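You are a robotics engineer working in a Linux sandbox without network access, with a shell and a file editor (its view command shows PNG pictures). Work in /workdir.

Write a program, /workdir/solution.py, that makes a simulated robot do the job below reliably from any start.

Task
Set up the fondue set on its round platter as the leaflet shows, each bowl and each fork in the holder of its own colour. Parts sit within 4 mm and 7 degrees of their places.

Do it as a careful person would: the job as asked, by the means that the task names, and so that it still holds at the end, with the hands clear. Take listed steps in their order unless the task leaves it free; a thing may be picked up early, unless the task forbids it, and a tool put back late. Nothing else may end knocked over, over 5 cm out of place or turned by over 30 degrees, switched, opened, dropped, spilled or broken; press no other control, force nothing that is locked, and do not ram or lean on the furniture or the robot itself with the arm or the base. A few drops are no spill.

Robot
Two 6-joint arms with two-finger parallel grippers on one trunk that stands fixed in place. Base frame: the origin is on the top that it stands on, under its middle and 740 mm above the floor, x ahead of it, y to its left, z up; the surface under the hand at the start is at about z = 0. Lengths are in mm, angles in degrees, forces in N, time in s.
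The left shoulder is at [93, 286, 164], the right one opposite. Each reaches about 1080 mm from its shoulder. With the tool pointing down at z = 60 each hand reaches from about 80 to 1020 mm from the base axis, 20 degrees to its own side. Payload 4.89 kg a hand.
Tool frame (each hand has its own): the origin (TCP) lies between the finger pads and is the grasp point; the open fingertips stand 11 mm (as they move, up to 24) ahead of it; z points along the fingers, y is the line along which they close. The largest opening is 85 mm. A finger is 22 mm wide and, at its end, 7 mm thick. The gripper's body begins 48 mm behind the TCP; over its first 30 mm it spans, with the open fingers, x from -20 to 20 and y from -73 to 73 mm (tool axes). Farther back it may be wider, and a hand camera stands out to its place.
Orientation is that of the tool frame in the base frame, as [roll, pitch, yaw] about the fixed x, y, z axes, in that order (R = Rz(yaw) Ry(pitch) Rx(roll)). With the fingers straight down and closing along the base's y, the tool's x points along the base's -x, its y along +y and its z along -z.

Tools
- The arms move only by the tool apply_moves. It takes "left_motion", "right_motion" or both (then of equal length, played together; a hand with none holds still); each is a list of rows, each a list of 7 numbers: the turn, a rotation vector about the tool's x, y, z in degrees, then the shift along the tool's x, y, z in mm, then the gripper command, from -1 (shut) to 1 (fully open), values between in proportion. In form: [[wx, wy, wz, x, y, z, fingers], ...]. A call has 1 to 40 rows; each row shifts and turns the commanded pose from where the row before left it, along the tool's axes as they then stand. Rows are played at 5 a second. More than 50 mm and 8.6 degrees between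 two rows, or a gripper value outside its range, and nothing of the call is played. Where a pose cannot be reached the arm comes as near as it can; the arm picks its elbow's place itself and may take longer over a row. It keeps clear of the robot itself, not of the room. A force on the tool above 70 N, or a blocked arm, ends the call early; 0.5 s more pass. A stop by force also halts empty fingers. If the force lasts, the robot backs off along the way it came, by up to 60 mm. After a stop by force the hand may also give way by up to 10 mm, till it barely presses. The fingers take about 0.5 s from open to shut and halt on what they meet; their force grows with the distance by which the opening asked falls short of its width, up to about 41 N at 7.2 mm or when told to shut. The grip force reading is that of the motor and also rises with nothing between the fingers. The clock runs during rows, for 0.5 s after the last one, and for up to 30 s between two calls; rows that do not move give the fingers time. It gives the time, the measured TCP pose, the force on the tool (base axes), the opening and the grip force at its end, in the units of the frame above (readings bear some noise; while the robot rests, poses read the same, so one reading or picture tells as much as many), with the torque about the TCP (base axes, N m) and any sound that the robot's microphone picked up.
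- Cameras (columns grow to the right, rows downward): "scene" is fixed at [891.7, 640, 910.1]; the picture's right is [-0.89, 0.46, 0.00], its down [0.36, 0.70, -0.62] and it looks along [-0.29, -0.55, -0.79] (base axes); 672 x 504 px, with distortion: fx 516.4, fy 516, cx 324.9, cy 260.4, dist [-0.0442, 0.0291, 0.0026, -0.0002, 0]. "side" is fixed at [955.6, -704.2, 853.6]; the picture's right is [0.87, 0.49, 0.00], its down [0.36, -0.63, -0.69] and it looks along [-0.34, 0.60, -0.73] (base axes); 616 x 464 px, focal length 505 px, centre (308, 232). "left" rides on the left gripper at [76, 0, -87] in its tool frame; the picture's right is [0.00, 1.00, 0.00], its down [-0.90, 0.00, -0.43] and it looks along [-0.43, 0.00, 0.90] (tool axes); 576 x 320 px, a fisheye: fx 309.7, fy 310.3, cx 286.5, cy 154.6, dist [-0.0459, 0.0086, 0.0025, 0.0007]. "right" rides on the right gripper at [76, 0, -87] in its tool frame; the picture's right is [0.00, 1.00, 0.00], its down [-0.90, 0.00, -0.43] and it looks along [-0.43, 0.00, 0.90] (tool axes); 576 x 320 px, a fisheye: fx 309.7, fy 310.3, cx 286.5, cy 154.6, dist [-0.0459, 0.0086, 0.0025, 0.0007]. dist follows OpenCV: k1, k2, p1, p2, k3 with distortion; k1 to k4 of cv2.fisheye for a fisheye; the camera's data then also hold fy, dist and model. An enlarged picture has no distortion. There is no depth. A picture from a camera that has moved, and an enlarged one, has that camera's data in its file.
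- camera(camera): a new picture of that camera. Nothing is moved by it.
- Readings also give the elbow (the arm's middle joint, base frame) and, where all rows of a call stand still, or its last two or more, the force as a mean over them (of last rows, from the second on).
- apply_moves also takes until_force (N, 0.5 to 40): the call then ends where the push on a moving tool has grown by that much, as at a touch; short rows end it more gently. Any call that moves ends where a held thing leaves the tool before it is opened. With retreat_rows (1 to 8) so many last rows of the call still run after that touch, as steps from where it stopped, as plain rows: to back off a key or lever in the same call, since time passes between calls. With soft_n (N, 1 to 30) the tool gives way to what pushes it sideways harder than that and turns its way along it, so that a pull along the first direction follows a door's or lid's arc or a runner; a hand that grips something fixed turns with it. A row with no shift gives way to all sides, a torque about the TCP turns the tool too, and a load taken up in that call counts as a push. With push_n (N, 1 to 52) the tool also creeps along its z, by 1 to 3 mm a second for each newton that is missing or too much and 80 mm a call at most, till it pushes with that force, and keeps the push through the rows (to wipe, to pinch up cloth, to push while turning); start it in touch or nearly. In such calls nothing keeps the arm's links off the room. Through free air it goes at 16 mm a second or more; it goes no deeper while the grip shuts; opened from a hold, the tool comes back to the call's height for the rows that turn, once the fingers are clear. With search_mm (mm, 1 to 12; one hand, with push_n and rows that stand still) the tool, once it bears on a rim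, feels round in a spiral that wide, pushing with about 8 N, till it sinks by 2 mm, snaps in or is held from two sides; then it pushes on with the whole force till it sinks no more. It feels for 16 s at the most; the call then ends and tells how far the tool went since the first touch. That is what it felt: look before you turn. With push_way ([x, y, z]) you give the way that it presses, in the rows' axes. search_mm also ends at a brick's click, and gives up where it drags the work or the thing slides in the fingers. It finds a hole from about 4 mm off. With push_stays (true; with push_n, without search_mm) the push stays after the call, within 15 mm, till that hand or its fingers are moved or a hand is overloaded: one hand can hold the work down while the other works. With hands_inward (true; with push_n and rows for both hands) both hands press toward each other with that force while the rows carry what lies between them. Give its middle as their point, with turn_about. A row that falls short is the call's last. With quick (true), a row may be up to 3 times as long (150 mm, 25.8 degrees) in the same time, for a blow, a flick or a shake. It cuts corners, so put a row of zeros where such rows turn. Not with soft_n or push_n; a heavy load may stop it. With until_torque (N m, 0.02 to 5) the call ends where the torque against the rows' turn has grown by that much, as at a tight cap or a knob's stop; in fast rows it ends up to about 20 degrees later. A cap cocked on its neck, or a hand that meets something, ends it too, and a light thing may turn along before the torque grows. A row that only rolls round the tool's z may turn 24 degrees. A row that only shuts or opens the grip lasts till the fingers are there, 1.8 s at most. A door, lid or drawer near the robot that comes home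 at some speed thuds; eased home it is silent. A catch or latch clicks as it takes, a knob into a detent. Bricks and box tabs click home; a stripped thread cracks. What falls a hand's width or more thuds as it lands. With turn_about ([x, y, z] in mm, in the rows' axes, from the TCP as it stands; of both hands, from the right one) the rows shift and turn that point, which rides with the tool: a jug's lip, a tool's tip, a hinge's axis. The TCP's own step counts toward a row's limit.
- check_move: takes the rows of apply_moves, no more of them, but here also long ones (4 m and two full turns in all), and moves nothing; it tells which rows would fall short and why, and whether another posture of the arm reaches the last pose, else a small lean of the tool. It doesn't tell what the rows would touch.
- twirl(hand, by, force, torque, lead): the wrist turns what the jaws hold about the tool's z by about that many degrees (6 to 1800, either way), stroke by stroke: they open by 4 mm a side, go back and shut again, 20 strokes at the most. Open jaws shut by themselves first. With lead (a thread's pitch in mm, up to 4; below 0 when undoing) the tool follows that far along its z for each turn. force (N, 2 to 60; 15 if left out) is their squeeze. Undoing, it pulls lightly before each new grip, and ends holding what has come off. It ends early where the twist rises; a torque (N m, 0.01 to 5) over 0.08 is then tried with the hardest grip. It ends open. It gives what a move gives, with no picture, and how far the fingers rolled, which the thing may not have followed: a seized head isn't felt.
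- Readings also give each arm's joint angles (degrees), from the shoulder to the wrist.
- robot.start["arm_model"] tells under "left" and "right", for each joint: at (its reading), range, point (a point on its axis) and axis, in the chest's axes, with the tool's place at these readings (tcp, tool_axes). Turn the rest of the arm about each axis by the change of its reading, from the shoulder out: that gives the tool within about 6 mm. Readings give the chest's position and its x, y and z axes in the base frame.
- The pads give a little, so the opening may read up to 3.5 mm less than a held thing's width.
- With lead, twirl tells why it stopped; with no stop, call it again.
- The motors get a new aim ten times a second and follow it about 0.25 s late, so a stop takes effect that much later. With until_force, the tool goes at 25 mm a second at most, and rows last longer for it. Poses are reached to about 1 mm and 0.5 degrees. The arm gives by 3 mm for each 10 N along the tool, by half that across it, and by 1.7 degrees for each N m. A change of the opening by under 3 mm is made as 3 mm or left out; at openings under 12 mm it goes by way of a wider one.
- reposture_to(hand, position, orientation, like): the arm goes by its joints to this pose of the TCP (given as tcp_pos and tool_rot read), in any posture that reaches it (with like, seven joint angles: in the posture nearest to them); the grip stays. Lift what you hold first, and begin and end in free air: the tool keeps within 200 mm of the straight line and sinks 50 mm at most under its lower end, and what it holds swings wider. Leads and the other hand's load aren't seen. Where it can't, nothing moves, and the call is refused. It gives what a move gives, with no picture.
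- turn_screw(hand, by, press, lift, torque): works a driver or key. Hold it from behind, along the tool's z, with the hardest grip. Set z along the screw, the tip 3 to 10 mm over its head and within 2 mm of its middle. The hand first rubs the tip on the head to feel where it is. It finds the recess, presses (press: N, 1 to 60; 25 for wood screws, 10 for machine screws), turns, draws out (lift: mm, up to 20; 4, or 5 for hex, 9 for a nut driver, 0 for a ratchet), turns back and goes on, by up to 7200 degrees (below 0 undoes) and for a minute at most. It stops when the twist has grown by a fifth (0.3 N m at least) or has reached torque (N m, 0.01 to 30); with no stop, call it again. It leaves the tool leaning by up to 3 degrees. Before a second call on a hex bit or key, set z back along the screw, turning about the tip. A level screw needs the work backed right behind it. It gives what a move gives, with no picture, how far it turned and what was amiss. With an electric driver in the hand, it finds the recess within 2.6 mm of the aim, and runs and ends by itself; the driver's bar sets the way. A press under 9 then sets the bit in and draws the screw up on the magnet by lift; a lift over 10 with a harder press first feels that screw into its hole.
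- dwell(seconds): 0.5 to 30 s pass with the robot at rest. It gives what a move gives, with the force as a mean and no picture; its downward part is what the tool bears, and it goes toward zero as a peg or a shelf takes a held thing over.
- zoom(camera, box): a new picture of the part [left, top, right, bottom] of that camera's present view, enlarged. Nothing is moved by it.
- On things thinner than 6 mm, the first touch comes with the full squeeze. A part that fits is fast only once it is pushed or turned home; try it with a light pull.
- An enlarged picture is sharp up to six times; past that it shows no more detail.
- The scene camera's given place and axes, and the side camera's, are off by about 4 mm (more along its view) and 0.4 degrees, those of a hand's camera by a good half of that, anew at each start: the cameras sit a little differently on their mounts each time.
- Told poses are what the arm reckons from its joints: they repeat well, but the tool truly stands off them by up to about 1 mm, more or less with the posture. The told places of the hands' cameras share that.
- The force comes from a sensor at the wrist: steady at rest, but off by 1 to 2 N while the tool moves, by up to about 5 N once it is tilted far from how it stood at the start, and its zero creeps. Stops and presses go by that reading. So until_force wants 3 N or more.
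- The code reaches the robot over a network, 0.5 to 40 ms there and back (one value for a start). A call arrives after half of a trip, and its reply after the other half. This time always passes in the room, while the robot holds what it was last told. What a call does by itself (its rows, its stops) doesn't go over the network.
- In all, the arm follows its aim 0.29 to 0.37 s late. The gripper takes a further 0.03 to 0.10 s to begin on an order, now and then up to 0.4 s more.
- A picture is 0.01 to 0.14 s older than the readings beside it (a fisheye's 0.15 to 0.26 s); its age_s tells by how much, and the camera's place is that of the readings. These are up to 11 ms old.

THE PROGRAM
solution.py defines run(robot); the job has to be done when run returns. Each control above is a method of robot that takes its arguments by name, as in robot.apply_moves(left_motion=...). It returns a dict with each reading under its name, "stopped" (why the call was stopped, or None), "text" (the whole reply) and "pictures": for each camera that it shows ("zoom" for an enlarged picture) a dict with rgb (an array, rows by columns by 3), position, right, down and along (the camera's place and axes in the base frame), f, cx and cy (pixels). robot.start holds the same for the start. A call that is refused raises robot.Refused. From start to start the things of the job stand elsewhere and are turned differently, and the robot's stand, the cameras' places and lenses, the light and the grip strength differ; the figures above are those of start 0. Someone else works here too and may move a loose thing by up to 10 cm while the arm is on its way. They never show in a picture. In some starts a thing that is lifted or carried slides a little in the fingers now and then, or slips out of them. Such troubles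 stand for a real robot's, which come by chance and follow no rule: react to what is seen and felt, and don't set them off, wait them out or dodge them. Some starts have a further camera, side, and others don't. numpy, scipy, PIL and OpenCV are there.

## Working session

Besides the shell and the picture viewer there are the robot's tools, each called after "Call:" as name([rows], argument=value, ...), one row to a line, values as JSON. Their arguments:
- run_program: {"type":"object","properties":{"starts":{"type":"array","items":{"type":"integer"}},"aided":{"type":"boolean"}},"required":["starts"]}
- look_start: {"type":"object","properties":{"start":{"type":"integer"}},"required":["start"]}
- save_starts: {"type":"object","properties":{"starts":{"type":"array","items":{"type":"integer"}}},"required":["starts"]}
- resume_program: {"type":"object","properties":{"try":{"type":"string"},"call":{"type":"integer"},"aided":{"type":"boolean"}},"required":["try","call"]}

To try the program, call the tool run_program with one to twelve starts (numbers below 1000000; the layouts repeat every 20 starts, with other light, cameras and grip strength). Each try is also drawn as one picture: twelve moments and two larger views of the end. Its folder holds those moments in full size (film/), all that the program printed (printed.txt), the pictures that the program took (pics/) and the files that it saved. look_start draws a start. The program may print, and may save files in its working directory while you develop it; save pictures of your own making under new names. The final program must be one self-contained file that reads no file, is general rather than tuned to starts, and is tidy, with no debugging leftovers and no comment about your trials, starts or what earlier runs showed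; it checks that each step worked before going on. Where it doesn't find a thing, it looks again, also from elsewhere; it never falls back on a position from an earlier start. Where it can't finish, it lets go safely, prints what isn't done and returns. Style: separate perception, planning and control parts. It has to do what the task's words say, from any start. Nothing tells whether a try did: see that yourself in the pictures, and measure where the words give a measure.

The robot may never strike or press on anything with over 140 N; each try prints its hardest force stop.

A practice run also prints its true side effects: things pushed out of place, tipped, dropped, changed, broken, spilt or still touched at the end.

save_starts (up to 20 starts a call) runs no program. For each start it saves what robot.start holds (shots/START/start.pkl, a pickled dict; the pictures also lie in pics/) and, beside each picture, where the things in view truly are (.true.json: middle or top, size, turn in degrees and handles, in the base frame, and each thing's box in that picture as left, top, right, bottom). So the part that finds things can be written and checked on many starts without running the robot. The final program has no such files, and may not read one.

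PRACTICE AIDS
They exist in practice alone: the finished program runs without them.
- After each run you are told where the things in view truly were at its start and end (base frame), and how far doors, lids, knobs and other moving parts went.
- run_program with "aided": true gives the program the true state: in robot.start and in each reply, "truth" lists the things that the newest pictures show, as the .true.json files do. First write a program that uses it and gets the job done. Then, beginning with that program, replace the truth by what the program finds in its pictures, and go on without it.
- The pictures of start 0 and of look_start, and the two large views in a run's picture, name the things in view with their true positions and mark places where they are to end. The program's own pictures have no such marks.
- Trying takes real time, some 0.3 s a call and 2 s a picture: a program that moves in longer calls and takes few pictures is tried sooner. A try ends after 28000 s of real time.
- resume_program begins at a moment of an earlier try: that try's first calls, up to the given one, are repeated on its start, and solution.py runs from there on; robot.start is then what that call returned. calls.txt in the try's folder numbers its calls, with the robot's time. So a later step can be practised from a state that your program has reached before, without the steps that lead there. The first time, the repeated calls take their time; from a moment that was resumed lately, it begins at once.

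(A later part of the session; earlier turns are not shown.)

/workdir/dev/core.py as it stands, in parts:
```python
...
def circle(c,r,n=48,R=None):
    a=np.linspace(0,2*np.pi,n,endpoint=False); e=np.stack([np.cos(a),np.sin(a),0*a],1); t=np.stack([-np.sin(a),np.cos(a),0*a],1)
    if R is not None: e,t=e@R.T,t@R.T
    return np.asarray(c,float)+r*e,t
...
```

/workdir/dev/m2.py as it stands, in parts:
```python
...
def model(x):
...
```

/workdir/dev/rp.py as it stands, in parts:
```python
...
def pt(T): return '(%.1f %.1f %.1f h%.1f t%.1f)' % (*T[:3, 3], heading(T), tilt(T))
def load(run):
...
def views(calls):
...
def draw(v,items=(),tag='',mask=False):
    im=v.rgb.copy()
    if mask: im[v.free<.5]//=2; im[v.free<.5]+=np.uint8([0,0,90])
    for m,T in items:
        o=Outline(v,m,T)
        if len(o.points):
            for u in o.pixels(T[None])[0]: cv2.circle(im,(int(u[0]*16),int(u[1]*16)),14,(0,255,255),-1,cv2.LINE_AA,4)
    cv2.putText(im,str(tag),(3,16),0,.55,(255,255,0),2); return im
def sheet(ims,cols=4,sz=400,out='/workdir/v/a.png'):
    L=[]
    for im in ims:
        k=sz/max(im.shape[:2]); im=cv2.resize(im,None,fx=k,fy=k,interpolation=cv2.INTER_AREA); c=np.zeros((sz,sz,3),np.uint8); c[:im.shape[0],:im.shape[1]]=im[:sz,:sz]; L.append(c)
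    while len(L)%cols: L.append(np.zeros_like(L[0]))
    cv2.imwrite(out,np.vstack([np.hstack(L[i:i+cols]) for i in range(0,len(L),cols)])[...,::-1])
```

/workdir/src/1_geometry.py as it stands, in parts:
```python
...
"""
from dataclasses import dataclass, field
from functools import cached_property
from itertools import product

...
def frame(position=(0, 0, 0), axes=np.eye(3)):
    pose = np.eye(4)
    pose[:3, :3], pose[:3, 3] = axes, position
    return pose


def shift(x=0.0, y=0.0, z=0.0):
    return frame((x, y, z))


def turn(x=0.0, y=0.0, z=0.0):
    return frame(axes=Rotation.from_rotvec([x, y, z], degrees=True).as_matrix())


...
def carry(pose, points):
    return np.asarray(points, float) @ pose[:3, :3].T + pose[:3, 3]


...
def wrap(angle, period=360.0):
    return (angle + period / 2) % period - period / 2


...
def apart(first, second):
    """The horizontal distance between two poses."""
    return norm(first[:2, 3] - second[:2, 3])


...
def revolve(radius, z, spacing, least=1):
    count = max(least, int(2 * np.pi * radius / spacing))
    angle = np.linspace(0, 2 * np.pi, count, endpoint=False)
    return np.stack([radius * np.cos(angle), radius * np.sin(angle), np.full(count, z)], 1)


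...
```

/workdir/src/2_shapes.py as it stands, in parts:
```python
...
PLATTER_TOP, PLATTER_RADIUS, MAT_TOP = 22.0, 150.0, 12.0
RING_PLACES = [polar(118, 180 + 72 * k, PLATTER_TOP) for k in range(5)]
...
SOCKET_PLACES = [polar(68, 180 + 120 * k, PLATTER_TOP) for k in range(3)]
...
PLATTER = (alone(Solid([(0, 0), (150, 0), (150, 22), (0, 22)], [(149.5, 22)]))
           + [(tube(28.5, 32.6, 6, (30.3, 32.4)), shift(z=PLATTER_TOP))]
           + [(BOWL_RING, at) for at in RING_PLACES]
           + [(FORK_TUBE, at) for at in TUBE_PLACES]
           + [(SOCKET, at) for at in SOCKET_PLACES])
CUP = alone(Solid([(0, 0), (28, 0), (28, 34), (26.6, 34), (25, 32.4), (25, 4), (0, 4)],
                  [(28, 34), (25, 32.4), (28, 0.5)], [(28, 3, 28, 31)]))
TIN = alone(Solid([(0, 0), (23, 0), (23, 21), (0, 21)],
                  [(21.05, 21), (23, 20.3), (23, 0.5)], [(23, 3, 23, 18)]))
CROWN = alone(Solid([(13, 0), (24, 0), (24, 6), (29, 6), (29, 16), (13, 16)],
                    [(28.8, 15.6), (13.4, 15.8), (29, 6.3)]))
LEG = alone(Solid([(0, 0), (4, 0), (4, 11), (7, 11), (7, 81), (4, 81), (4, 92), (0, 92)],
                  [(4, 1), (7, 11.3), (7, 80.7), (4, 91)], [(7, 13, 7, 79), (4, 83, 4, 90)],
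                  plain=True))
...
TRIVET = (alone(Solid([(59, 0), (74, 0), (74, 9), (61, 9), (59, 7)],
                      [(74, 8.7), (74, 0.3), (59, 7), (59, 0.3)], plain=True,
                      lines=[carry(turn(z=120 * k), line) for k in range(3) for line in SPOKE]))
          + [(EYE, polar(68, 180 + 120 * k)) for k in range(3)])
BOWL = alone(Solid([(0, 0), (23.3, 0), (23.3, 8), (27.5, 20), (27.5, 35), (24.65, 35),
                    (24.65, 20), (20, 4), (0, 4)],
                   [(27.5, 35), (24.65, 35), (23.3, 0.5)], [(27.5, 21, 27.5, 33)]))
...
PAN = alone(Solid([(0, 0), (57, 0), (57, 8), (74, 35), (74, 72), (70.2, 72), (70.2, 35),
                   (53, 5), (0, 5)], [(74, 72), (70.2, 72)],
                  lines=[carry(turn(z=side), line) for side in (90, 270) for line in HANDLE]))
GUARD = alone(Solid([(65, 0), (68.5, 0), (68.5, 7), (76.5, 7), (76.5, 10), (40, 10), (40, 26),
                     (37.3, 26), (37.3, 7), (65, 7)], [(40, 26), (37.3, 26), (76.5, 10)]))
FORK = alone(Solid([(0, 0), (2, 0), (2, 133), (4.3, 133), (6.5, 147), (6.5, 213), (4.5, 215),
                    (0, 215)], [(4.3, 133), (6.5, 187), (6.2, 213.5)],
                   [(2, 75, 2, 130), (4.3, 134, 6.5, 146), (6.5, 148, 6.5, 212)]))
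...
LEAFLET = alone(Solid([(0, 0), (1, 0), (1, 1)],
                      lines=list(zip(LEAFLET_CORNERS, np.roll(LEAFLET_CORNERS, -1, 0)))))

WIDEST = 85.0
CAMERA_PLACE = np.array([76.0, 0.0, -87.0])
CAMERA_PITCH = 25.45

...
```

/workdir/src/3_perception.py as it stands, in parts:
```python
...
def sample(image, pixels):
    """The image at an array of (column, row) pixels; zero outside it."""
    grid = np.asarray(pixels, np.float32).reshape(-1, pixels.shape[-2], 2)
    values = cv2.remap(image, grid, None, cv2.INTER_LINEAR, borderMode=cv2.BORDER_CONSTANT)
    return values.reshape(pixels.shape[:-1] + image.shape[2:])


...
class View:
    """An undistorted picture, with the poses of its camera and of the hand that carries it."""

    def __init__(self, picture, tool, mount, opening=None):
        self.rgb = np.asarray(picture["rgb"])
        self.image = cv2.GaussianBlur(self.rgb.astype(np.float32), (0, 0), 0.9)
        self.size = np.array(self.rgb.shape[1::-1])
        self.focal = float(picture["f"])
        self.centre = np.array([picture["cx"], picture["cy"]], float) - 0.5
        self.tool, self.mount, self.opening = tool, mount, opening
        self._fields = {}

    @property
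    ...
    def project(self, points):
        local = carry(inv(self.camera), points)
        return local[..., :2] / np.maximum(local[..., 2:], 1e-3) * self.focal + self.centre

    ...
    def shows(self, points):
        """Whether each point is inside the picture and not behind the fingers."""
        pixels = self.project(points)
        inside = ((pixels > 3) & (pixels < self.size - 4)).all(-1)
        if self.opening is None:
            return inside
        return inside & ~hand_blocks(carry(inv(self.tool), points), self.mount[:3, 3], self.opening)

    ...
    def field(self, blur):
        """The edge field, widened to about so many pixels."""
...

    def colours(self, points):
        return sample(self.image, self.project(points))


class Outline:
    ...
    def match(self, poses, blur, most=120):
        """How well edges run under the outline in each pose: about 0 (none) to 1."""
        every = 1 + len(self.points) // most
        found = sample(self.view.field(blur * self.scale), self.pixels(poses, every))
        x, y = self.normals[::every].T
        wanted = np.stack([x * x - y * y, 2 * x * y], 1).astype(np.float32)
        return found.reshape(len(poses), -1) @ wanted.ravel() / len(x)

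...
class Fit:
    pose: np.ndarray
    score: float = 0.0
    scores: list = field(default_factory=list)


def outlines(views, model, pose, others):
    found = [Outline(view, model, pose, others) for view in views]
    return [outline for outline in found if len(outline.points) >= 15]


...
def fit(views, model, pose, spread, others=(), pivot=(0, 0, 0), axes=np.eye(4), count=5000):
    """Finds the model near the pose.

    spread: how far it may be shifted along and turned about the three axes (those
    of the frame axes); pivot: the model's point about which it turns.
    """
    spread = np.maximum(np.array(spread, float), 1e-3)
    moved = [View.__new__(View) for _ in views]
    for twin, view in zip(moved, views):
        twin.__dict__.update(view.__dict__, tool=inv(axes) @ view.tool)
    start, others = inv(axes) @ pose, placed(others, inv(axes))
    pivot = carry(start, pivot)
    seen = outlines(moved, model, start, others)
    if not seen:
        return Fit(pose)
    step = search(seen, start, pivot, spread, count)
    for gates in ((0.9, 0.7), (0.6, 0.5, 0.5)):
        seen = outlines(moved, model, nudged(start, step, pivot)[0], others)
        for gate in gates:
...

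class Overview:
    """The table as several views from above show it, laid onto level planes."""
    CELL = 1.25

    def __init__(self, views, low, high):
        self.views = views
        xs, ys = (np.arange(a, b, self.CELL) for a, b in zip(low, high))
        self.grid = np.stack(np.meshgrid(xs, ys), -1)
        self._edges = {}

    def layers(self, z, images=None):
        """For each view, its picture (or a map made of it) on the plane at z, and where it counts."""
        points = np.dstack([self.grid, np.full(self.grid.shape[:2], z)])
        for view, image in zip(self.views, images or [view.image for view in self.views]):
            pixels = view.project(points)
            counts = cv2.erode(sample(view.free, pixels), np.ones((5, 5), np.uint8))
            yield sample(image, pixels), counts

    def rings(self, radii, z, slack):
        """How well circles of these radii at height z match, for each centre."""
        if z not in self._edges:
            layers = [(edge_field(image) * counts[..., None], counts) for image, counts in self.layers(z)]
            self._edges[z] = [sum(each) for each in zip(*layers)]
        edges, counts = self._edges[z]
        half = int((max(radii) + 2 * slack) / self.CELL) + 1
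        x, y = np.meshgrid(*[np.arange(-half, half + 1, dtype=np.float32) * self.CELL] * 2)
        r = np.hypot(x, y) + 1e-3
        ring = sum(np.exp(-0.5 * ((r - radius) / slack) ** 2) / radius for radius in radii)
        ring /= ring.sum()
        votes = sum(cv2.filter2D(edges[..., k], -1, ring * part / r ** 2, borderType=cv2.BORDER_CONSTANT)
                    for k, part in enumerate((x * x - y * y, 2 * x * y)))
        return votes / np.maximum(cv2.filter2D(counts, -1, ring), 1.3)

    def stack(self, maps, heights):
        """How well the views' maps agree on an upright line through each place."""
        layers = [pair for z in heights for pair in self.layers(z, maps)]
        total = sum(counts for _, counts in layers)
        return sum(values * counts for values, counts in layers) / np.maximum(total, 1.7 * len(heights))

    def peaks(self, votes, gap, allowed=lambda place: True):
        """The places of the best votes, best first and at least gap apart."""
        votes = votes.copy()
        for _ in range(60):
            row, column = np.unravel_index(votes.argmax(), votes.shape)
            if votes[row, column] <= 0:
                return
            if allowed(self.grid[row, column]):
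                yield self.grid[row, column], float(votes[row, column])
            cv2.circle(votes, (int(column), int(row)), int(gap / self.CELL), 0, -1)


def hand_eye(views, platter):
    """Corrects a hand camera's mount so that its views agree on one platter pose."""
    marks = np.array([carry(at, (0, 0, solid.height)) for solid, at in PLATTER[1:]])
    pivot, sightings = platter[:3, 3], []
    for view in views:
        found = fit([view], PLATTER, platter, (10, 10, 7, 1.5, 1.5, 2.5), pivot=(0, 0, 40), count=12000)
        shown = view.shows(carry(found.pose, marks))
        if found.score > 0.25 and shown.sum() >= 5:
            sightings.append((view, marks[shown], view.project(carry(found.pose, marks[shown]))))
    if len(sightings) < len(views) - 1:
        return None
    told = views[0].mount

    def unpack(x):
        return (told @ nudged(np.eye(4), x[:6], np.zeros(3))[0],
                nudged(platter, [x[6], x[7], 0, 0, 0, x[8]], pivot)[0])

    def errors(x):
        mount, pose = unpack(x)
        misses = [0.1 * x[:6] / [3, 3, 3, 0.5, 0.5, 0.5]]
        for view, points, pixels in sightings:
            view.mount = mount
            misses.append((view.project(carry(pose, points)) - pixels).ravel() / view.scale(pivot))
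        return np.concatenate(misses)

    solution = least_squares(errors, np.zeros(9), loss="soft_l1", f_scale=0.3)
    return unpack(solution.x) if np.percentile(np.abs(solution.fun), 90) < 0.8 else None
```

```bash
cd /workdir && python3 - <<'E'
s=open('src/2_shapes.py').read()
s=s.replace('''WIDEST = 85.0
''','''

@dataclass(frozen=True)
class Kind:
    """What a sort of part looks like, and how it is held and seated.

    paint: rings (colour, r, z) on it, None standing for the part's own colour;
    rims: radii of the circles on its top; period: its symmetry (0 if round);
    width: what the fingers close on; tips: the height on it that they reach down to;
    wall: the radius of the wall that they pinch (0 if they go across it);
    spots: the angles at which it may be held; depth: how far it enters its holder.
    """
    model: list
    paint: list
    width: float
    tips: float
    depth: float
    rims: tuple = ()
    period: float = 0.0
    wall: float = 0.0
    spots: tuple = tuple(range(0, 360, 15))

    @property
    def radius(self):
        return self.model[0][0].radius

    @property
    def height(self):
        return self.model[0][0].height


KINDS = {
    "cup": Kind(CUP, [("grey", 16, 34), ("grey", 26.5, 34)], 56, 11, 6, (28, 25)),
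    "tin": Kind(TIN, [("sky", 8, 21), ("sky", 17, 21)], 46, 9, 9, (22,)),
    "crown": Kind(CROWN, [("gold", 16, 16), ("gold", 26, 16)], 58, 6.5, 6, (28.5, 13.5)),
    "leg": Kind(LEG, [("dark", 2, z) for z in (25, 45, 65, 80)], 14, 42, 11),
    "trivet": Kind(TRIVET, [("dark", 63, 9), ("dark", 70, 9)], 15, 1.5, 11, (74, 59), 120, 66.5,
                   tuple(range(30, 360, 60))),
    "bowl": Kind(BOWL, [(None, 26, 35)], 55, 16, 6, (27.5, 24.65)),
    "pan": Kind(PAN, [("orange", 72, 72)], 4, 38, 5, (74, 70.2), 180, 72.1,
                tuple(side + angle for side in (0, 180) for angle in range(-45, 46, 15))),
    "guard": Kind(GUARD, [("grey", 50, 10), ("grey", 68, 10)], 3, 11.5, 7, (38.7, 76.5), 0, 38.7),
    "fork": Kind(FORK, [(None, 2, 195), (None, 2, 208)], 13, 172, 60),
}

COLOURS = ("red", "yellow", "green", "blue", "purple")
# Hue and its half width, then the ranges of saturation and of brightness against white.
PAINTS = {
    "red": (2, 11, 0.33, 1, 0.25, 9), "yellow": (53, 14, 0.33, 1, 0.4, 9),
    "green": (118, 42, 0.17, 1, 0.15, 9), "blue": (230, 18, 0.2, 1, 0.15, 9),
    "purple": (288, 30, 0.16, 1, 0.15, 9), "sky": (205, 14, 0.35, 1, 0.4, 9),
    "gold": (39, 13, 0.62, 1, 0.2, 9), "orange": (14, 10, 0.52, 1, 0.4, 9),
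    "grey": (0, 360, -1, 0.36, 0.25, 9), "dark": (0, 360, -1, 0.45, -1, 0.36),
}

WIDEST = 85.0
''').replace('''-1, 0)))))

\n\n@data''','''-1, 0)))))\n\n\n@data''')
open('src/2_shapes.py','w').write(s)

s=open('src/3_perception.py').read()
s=s.replace('''    def __init__(self, picture, tool, mount, opening=None):
''','''    def __init__(self, picture, tool, mount, opening=None, white=(200, 200, 200)):
''').replace('''        self.tool, self.mount, self.opening = tool, mount, opening
        self._fields = {}
''','''        self.tool, self.mount, self.opening, self.white = tool, mount, opening, white
        self._fields, self._paints = {}, {}

    def seen_from(self, axes):
        """The same view with its poses given in another frame."""
        twin = copy(self)
        twin.tool = inv(axes) @ self.tool
        return twin
''').replace('''    def colours(self, points):
        return sample(self.image, self.project(points))
''','''    def paint(self, name):
        """How much each pixel has this colour, from 0 to 1."""
        if name not in self._paints:
            centre, width, pale, vivid, dim, bright = PAINTS[name]
            hue, saturation, value = cv2.split(
                cv2.cvtColor(self.image / np.float32(self.white), cv2.COLOR_RGB2HSV))
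            margins = [(width - np.abs(wrap(hue - centre))) / 5, (saturation - pale) / 0.1,
                       (vivid - saturation) / 0.1 + (vivid == 1), (value - dim) / 0.1, (bright - value) / 0.1]
            self._paints[name] = np.clip(np.min(margins, axis=0) + 0.5, 0, 1)
        return self._paints[name]


def white_of(views):
    """The colour that grey things have in these views."""
    pixels = np.concatenate([view.image[::6, ::6][view.free[::6, ::6] > 0.99] for view in views])
    pixels = pixels[(pixels.max(1) < 245) & (pixels.max(1) > np.percentile(pixels.max(1), 40))]
    saturation = np.ptp(pixels, axis=1) / pixels.max(1)
    low, high = np.percentile(saturation, [3, 20])
    return np.median(pixels[(saturation >= low) & (saturation <= high)], axis=0)


def painted(views, rings, pose):
    """The share of these rings (colour, r, z) that the views show in their colour."""
    shares = [np.zeros(1)]
    for view, (colour, r, z) in product(views, rings):
        points = carry(pose, revolve(r, z, r / 4))
        shares.append(sample(view.paint(colour), view.project(points))[view.shows(points)])
    return float(np.concatenate(shares).mean())
''').replace('''    moved = [View.__new__(View) for _ in views]
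    for twin, view in zip(moved, views):
        twin.__dict__.update(view.__dict__, tool=inv(axes) @ view.tool)
''','''    moved = [view.seen_from(axes) for view in views]
''')
a=s.index('class Overview:'); b=s.index('def hand_eye')
s=s[:a]+'''class Overview:
    """A stretch of the table as several views from above show it, laid onto level planes."""
    CELL = 1.25

    def __init__(self, views, low, high):
        self.views, self.low = views, np.array(low, float)
        self.size = tuple(int(n) for n in np.subtract(high, low) / self.CELL)
        self._edges = {}

    def _merge(self, images, z, treat=lambda layer: layer):
        """The sum of the images laid onto the plane at z, and how many show each place."""
        plane = np.array([[self.CELL, 0, self.low[0]], [0, self.CELL, self.low[1]], [0, 0, z], [0, 0, 1]])
        total = count = 0
        for view, image in zip(self.views, images):
            lens = np.array([[view.focal, 0, view.centre[0]], [0, view.focal, view.centre[1]], [0, 0, 1]])
            layer, free = (cv2.warpPerspective(each, lens @ inv(view.camera)[:3] @ plane, self.size,
                                               flags=cv2.INTER_LINEAR | cv2.WARP_INVERSE_MAP)
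                           for each in (image, view.free))
            free = cv2.erode(free, np.ones((5, 5), np.uint8))
            total, count = total + np.atleast_3d(treat(layer)) * free[..., None], count + free
        return total, count

    def _ring(self, radii, slack):
        half = int((max(radii) + 2 * slack) / self.CELL) + 1
        x, y = np.meshgrid(*[np.arange(-half, half + 1, dtype=np.float32) * self.CELL] * 2)
        r = np.hypot(x, y) + 1e-3
        ring = sum(np.exp(-0.5 * ((r - radius) / slack) ** 2) / radius for radius in radii)
        return ring / ring.sum(), x / r, y / r

    @staticmethod
    def _filter(image, kernel):
        return cv2.filter2D(image, -1, kernel, borderType=cv2.BORDER_CONSTANT)

    def rims(self, radii, z, slack=2.0):
        """For each place, how well edges match circles of these radii round it at height z."""
        if z not in self._edges:
            self._edges[z] = self._merge([view.image for view in self.views], z, edge_field)
        edges, count = self._edges[z]
        ring, x, y = self._ring(radii, slack)
        votes = self._filter(edges[..., 0], ring * (x * x - y * y)) + self._filter(edges[..., 1], ring * 2 * x * y)
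        return votes / np.maximum(self._filter(count, ring), 1.3)

    def paint(self, rings, support):
        """For each place, how well colours match these rings (colour, r, z) round it."""
        votes = 0
        for colour, r, z in rings:
            total, count = self._merge([view.paint(colour) for view in self.views], support + z)
            ring = self._ring([r], 1.2)[0]
            votes = votes + self._filter(total[..., 0], ring) / np.maximum(self._filter(count, ring), 1.3)
        return votes / len(rings)

    def value(self, votes, points):
        return sample(votes, (points[..., :2] - self.low) / self.CELL)

    def peaks(self, votes, gap):
        """The places of the best votes, best first and at least gap apart."""
        votes = votes.copy()
        for _ in range(40):
            row, column = np.unravel_index(votes.argmax(), votes.shape)
            if votes[row, column] < 0.15:
                return
            yield self.low + self.CELL * np.array([column, row])
            cv2.circle(votes, (int(column), int(row)), int(gap / self.CELL), 0, -1)


def find_platter(overview):
    """The platter's pose, from its round edge and the pattern of its holders."""
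    votes = overview.rims([PLATTER_RADIUS], PLATTER_TOP, 3) + overview.rims([31.3], PLATTER_TOP + 6, 2.5)
    holders = [(overview.rims([27.3], PLATTER_TOP + 6, 2.5), RING_PLACES),
               (overview.rims([7], PLATTER_TOP + 12, 2.5), SOCKET_PLACES)]
    fits = []
    for centre in islice(overview.peaks(votes, 30), 2):
        poses = np.array([shift(*centre) @ turn(z=angle) for angle in range(360)])
        merit = sum(overview.value(rims, (poses[:, None] @ places)[..., 3]).mean(1) for rims, places in holders)
        fits.append(fit(overview.views, PLATTER, poses[merit.argmax()], (8, 8, 0, 0, 0, 4)))
    best = max(fits, key=lambda found: found.score, default=None)
    return best.pose if best and best.score > 0.18 else None


def find_parts(overview, kind, paint, allowed, supports=(0.0, MAT_TOP), most=3):
    """Fits of a part at the places where the overview suggests it, best first."""
    votes = np.max([overview.paint(paint, z) + (overview.rims(kind.rims, z + kind.height) * 2 if kind.rims else 0)
                    for z in supports], axis=0)
    low, high = min(supports), max(supports)
    lean = min(30, 900 / max(kind.radius * 2, kind.height)) if kind.radius > 30 or not kind.rims else 30
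    spread = (7, 7, (high - low) / 2 + 4, lean * 1.6, lean * 1.6, 10 if kind.period else 0)
    fits = []
    for centre in islice(filter(allowed, overview.peaks(votes, 18)), most):
        pose = shift(*centre, (low + high) / 2 + 2)
        if kind.period:
            pose = best_turn(overview.views, kind, shift(*centre, high))
        found = fit(overview.views, kind.model, pose, spread, pivot=(0, 0, paint[-1][2]))
        found.paint = painted(overview.views, paint, found.pose)
        fits.append(found)
    return sorted(fits, key=lambda found: -found.merit)


def best_turn(views, kind, pose):
    """The turn about its own axis at which a part's handles or eyes match best."""
    seen = outlines(views, kind.model, pose, ())
    poses = np.array([pose @ turn(z=angle) for angle in np.arange(0, kind.period, 2)])
    return poses[np.argmax(sum((outline.match(poses, 2.0, 1000) for outline in seen), np.zeros(len(poses))))]


def find_leaflet(views, platter):
    """The leaflet's pose on its stand, looked for between the platter and the robot."""
    guesses = [shift(platter[0, 3] - back, platter[1, 3] + aside)
               for back, aside in product((100, 220), (-300, -150, 0, 150, 300))]
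    best = max((fit(views, LEAFLET, guess, (70, 90, 0, 0, 0, 25)) for guess in guesses),
               key=lambda found: found.score * len(found.scores) ** 0.5)
    return best if best.score > 0.2 else None


'''+s[b:]
s=s.replace('''    scores: list = field(default_factory=list)
''','''    scores: list = field(default_factory=list)
    paint: float = 0.0

    @property
    def merit(self):
        return self.score + 0.3 * self.paint
''')
open('src/3_perception.py','w').write(s)
s=open('src/1_geometry.py').read()
s=s.replace('from dataclasses','from copy import copy\nfrom dataclasses').replace('import product','import islice, product')
open('src/1_geometry.py','w').write(s)
E
cat > /tmp/t.py <<'E'
exec(open('/workdir/dev/rp.py').read())
cal=pickle.load(open('/workdir/dev/cal9.pkl','rb')); ims=[]
for run in ('009_start3','009_start12','009_start9'):
    C=load(run); V=list(views(C).values()); S=V[:12]; t0=time.time(); print(run)
    W={'left':white_of(S[:6]),'right':white_of(S[6:])}
    ov=Overview(S,(250,-620),(820,620)); pl=find_platter(ov); print(pt(pl),time.time()-t0)
    for v in S: v.mount=cal[run,v.side][0]; v.white=W[v.side]
    ov=Overview(S,(250,-620),(820,620)); taken=[(pl,150)]; items=[]
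    lf=find_leaflet(S,pl); print('leaf',lf and (pt(lf.pose),lf.score,np.array(lf.scores)),time.time()-t0); items.append((LEAFLET,lf.pose))
    for n,col in [('pan',0),('trivet',0),('guard',0)]+[('bowl',c) for c in COLOURS]+[('tin',0),('crown',0),('cup',0)]+[('leg',0)]*3+[('fork',c) for c in COLOURS]:
        k=KINDS[n]; paint=[(c or col,r,z) for c,r,z in k.paint]
        F=find_parts(ov,k,paint,lambda c:all(norm(c-T[:2,3])>r+.5*k.radius for T,r in taken))
        print('  ',n,col,' | '.join('%s %.2f %.2f'%(pt(f.pose),f.score,f.paint) for f in F[:2])); taken.append((F[0].pose,k.radius)); items.append((k.model,F[0].pose))
    print(time.time()-t0); ims+=[draw(V[i],items) for i in (0,8,11,12)]
sheet(ims)
E
python3 /tmp/t.py
```

```text
009_start3
(528.0 0.1 0.0 h0.5 t0.0) 3.4953324794769287
leaf ('(361.9 -215.6 0.0 h0.0 t0.0)', np.float64(0.45707037136889994), array([0.35, 0.55, 0.51, 0.25, 0.48, 0.67])) 4.917693376541138
   pan 0 (485.7 -365.4 11.7 h0.2 t0.4) 0.52 0.90 | (480.4 -347.6 12.9 h-0.8 t4.9) 0.16 0.11
   trivet 0 (643.3 -252.6 11.8 h1.1 t0.5) 0.57 0.94 | (646.0 -247.0 6.5 h1.9 t6.1) 0.22 0.69
   guard 0 (464.8 355.0 9.9 h-0.0 t1.2) 0.38 1.00 | (466.7 344.1 5.8 h0.0 t3.8) 0.19 0.99
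   bowl red (507.4 218.0 10.1 h0.1 t5.2) 0.44 0.78 | (622.5 370.3 11.8 h0.0 t2.1) 0.49 0.00
   bowl yellow (622.5 370.3 11.8 h0.0 t2.1) 0.49 0.96 | (679.3 214.9 13.7 h-0.0 t2.1) 0.43 0.00
   bowl green (676.7 210.3 10.2 h0.2 t6.0) 0.43 0.72 | (332.9 288.0 -0.3 h-0.0 t2.8) 0.42 0.00
   bowl blue (332.9 288.0 -0.3 h-0.0 t2.8) 0.42 0.84 | (588.2 219.8 10.9 h-0.5 t11.4) 0.38 0.00
   bowl purple (588.2 219.8 10.9 h-0.5 t11.4) 0.38 0.64 | (429.7 -210.8 11.8 h0.0 t2.1) 0.36 0.00
   tin 0 (517.1 -207.2 10.2 h0.0 t7.0) 0.45 0.82 | (521.3 -205.7 14.9 h-5.5 t35.7) 0.27 0.68
   crown 0 (729.6 -411.2 10.7 h-0.0 t28.8) 0.42 0.97 | (737.5 -411.0 18.3 h-1.0 t53.4) 0.19 0.68
   cup 0 (430.3 -211.2 13.4 h0.0 t2.5) 0.37 1.00 | (433.7 -215.3 1.3 h0.1 t7.8) 0.25 1.00
   leg 0 (680.7 336.1 10.2 h-0.0 t0.6) 0.54 0.99 | (680.0 290.6 12.8 h-0.0 t0.5) 0.54 0.99
   leg 0 (680.0 290.6 12.8 h-0.0 t0.5) 0.54 0.99 | (681.4 382.9 10.7 h-0.0 t0.4) 0.51 1.00
   leg 0 (681.4 382.9 10.7 h-0.0 t0.4) 0.51 1.00 | (724.9 630.3 3.6 h0.5 t15.3) 0.05 0.99
   fork red (622.3 441.1 12.7 h0.0 t4.0) 0.38 0.99 | (737.2 356.9 13.5 h-0.2 t7.1) 0.10 0.50
   fork yellow (544.2 441.7 12.4 h0.0 t4.8) 0.30 0.99 | (473.4 -128.9 15.0 h0.1 t6.5) 0.14 0.00
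   fork green (698.2 443.7 5.1 h-0.0 t4.8) 0.35 0.98 | (266.4 573.1 11.1 h0.0 t0.6) 0.10 0.90
   fork blue (575.6 456.8 12.7 h-0.2 t7.6) 0.30 0.99 | (284.0 -105.7 12.4 h0.1 t5.4) 0.20 0.00
   fork purple (658.8 446.2 9.9 h-0.1 t4.9) 0.25 0.99 | (261.5 -336.2 5.6 h-0.0 t1.7) 0.13 0.04
29.797617435455322
009_start12
(532.4 3.0 0.0 h0.0 t0.0) 3.5584614276885986
leaf ('(362.5 -222.4 -0.0 h-0.8 t0.0)', np.float64(0.35155768067731213), array([0.44, 0.29, 0.45, 0.07, 0.43, 0.44])) 5.0889809131622314
   pan 0 (506.7 -448.3 12.1 h-1.7 t0.8) 0.40 0.83 | (517.1 -444.8 10.9 h2.5 t2.0) 0.14 0.22
   trivet 0 (655.5 -234.4 12.4 h1.0 t0.2) 0.43 0.99 | (649.8 -218.1 14.3 h9.9 t1.9) 0.10 0.34
   guard 0 (464.5 353.5 10.4 h-0.0 t0.4) 0.44 1.00 | (466.1 342.8 6.0 h0.1 t5.6) 0.20 0.99
   bowl red (507.1 212.0 12.6 h0.0 t1.5) 0.48 0.89 | (597.2 333.1 12.5 h0.0 t1.9) 0.50 0.00
   bowl yellow (597.2 333.1 12.4 h0.0 t1.9) 0.50 0.91 | (681.0 212.7 13.0 h-0.0 t1.7) 0.48 0.00
   bowl green (681.0 212.7 13.0 h-0.0 t1.7) 0.48 0.93 | (324.2 248.2 0.2 h0.0 t2.1) 0.45 0.00
   bowl blue (324.2 248.2 0.2 h0.0 t2.1) 0.45 0.91 | (593.8 212.5 13.1 h-0.0 t1.4) 0.45 0.00
   bowl purple (593.8 212.5 13.1 h-0.0 t1.4) 0.45 0.93 | (417.9 -211.9 10.1 h0.0 t2.2) 0.33 0.00
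   tin 0 (505.1 -210.4 11.8 h0.2 t7.3) 0.38 0.83 | (505.1 -205.6 4.4 h0.8 t21.3) 0.24 0.70
   crown 0 (703.7 -448.3 5.9 h-0.5 t15.2) 0.34 0.94 | (704.3 -453.8 22.5 h-7.7 t44.6) 0.19 0.65
   cup 0 (417.8 -212.2 12.9 h0.0 t2.8) 0.34 0.99 | (420.9 -211.5 2.5 h-0.1 t21.8) 0.24 1.00
   leg 0 (680.2 290.8 13.7 h-0.0 t0.4) 0.61 0.97 | (680.0 337.1 13.0 h0.0 t0.3) 0.56 0.99
   leg 0 (680.0 337.1 13.0 h0.0 t0.3) 0.56 0.99 | (680.1 383.0 12.7 h0.0 t0.5) 0.54 1.00
   leg 0 (680.1 383.0 12.7 h0.0 t0.5) 0.54 1.00 | (620.3 438.2 13.6 h0.0 t1.5) 0.30 0.23
   fork red (620.9 440.5 11.4 h0.0 t4.4) 0.42 0.99 | (305.1 -71.9 7.4 h-0.1 t4.6) 0.09 0.45
   fork yellow (543.1 440.2 10.7 h0.0 t4.9) 0.30 0.99 | (625.8 253.1 10.4 h0.1 t5.3) 0.03 0.26
   fork green (698.3 440.7 10.5 h0.0 t4.2) 0.36 0.98 | (257.3 563.9 16.3 h0.0 t1.5) 0.12 0.89
   fork blue (582.8 445.3 11.0 h-0.1 t4.6) 0.34 0.99 | (279.2 -355.6 6.6 h0.0 t3.3) 0.10 0.19
   fork purple (659.4 440.7 11.3 h0.0 t4.3) 0.30 0.99 | (435.4 73.3 9.6 h-0.3 t8.2) 0.14 0.29
29.952126502990723
009_start9
(543.3 11.1 0.0 h-0.2 t0.0) 4.008406162261963
leaf ('(364.5 -214.3 0.0 h-0.7 t0.0)', np.float64(0.32040243686075504), array([0.26, 0.28, 0.45, 0.61, 0.01, 0.4 ])) 5.4569292068481445
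   pan 0 (476.8 -362.7 8.0 h2.3 t3.4) 0.30 0.58
   trivet 0 (638.3 -257.5 11.4 h-0.4 t2.2) 0.34 0.97 | (648.2 -242.1 7.8 h8.7 t1.5) 0.14 0.38
   guard 0 (465.1 355.0 9.9 h0.0 t0.7) 0.44 0.99 | (465.1 366.3 -2.3 h0.1 t6.4) 0.28 0.94
   bowl red (506.7 213.5 12.7 h0.0 t2.8) 0.47 0.85 | (614.8 387.4 13.2 h0.0 t2.8) 0.48 0.00
   bowl yellow (614.8 387.4 13.2 h0.0 t2.8) 0.48 0.84 | (329.0 161.0 0.7 h0.0 t2.2) 0.41 0.00
   bowl green (680.2 213.6 12.8 h0.0 t2.0) 0.39 0.85 | (329.0 161.0 0.7 h0.0 t2.2) 0.41 0.00
   bowl blue (329.0 161.0 0.7 h0.0 t2.2) 0.41 0.86 | (592.6 219.7 12.2 h0.1 t9.2) 0.36 0.00
   bowl purple (592.6 219.7 12.2 h0.1 t9.2) 0.36 0.64 | (426.4 -213.1 12.6 h-0.1 t6.5) 0.29 0.00
   tin 0 (515.6 -192.4 12.6 h0.1 t3.6) 0.37 0.80 | (517.6 -190.0 7.8 h0.6 t24.3) 0.20 0.71
   crown 0 (660.6 -471.3 7.1 h-0.1 t9.0) 0.36 0.81 | (675.9 -466.0 7.7 h-1.0 t15.1) 0.18 0.43
   cup 0 (426.3 -212.3 14.1 h-0.1 t5.8) 0.30 0.86 | (575.6 -431.5 9.5 h0.4 t10.1) 0.14 0.98
   leg 0 (680.4 292.1 14.1 h-0.0 t0.4) 0.59 0.97 | (680.3 338.2 14.0 h0.0 t0.3) 0.54 0.98
   leg 0 (680.3 338.2 14.0 h0.0 t0.3) 0.54 0.98 | (680.7 383.8 13.4 h-0.0 t0.5) 0.50 1.00
   leg 0 (680.7 383.8 13.4 h-0.0 t0.5) 0.50 1.00 | (626.9 418.7 7.7 h-0.0 t3.7) 0.19 0.52
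   fork red (622.1 442.3 11.6 h-0.0 t4.3) 0.43 0.98 | (323.9 -541.4 6.5 h0.0 t1.2) 0.05 0.93
   fork yellow (544.6 441.1 12.0 h0.0 t4.8) 0.34 0.92 | (571.2 432.4 10.0 h-0.1 t5.1) 0.12 0.00
   fork green (701.7 442.8 9.4 h-0.0 t3.4) 0.36 0.98 | (252.1 574.5 12.1 h-0.0 t3.2) 0.14 0.93
   fork blue (590.5 444.7 8.8 h-0.0 t2.6) 0.35 0.99 | (459.7 -166.7 7.8 h0.0 t1.4) 0.15 0.42
   fork purple (659.0 441.6 10.7 h0.0 t4.7) 0.32 0.99 | (569.4 162.0 12.3 h-0.2 t7.4) 0.04 0.00
29.168257474899292
```

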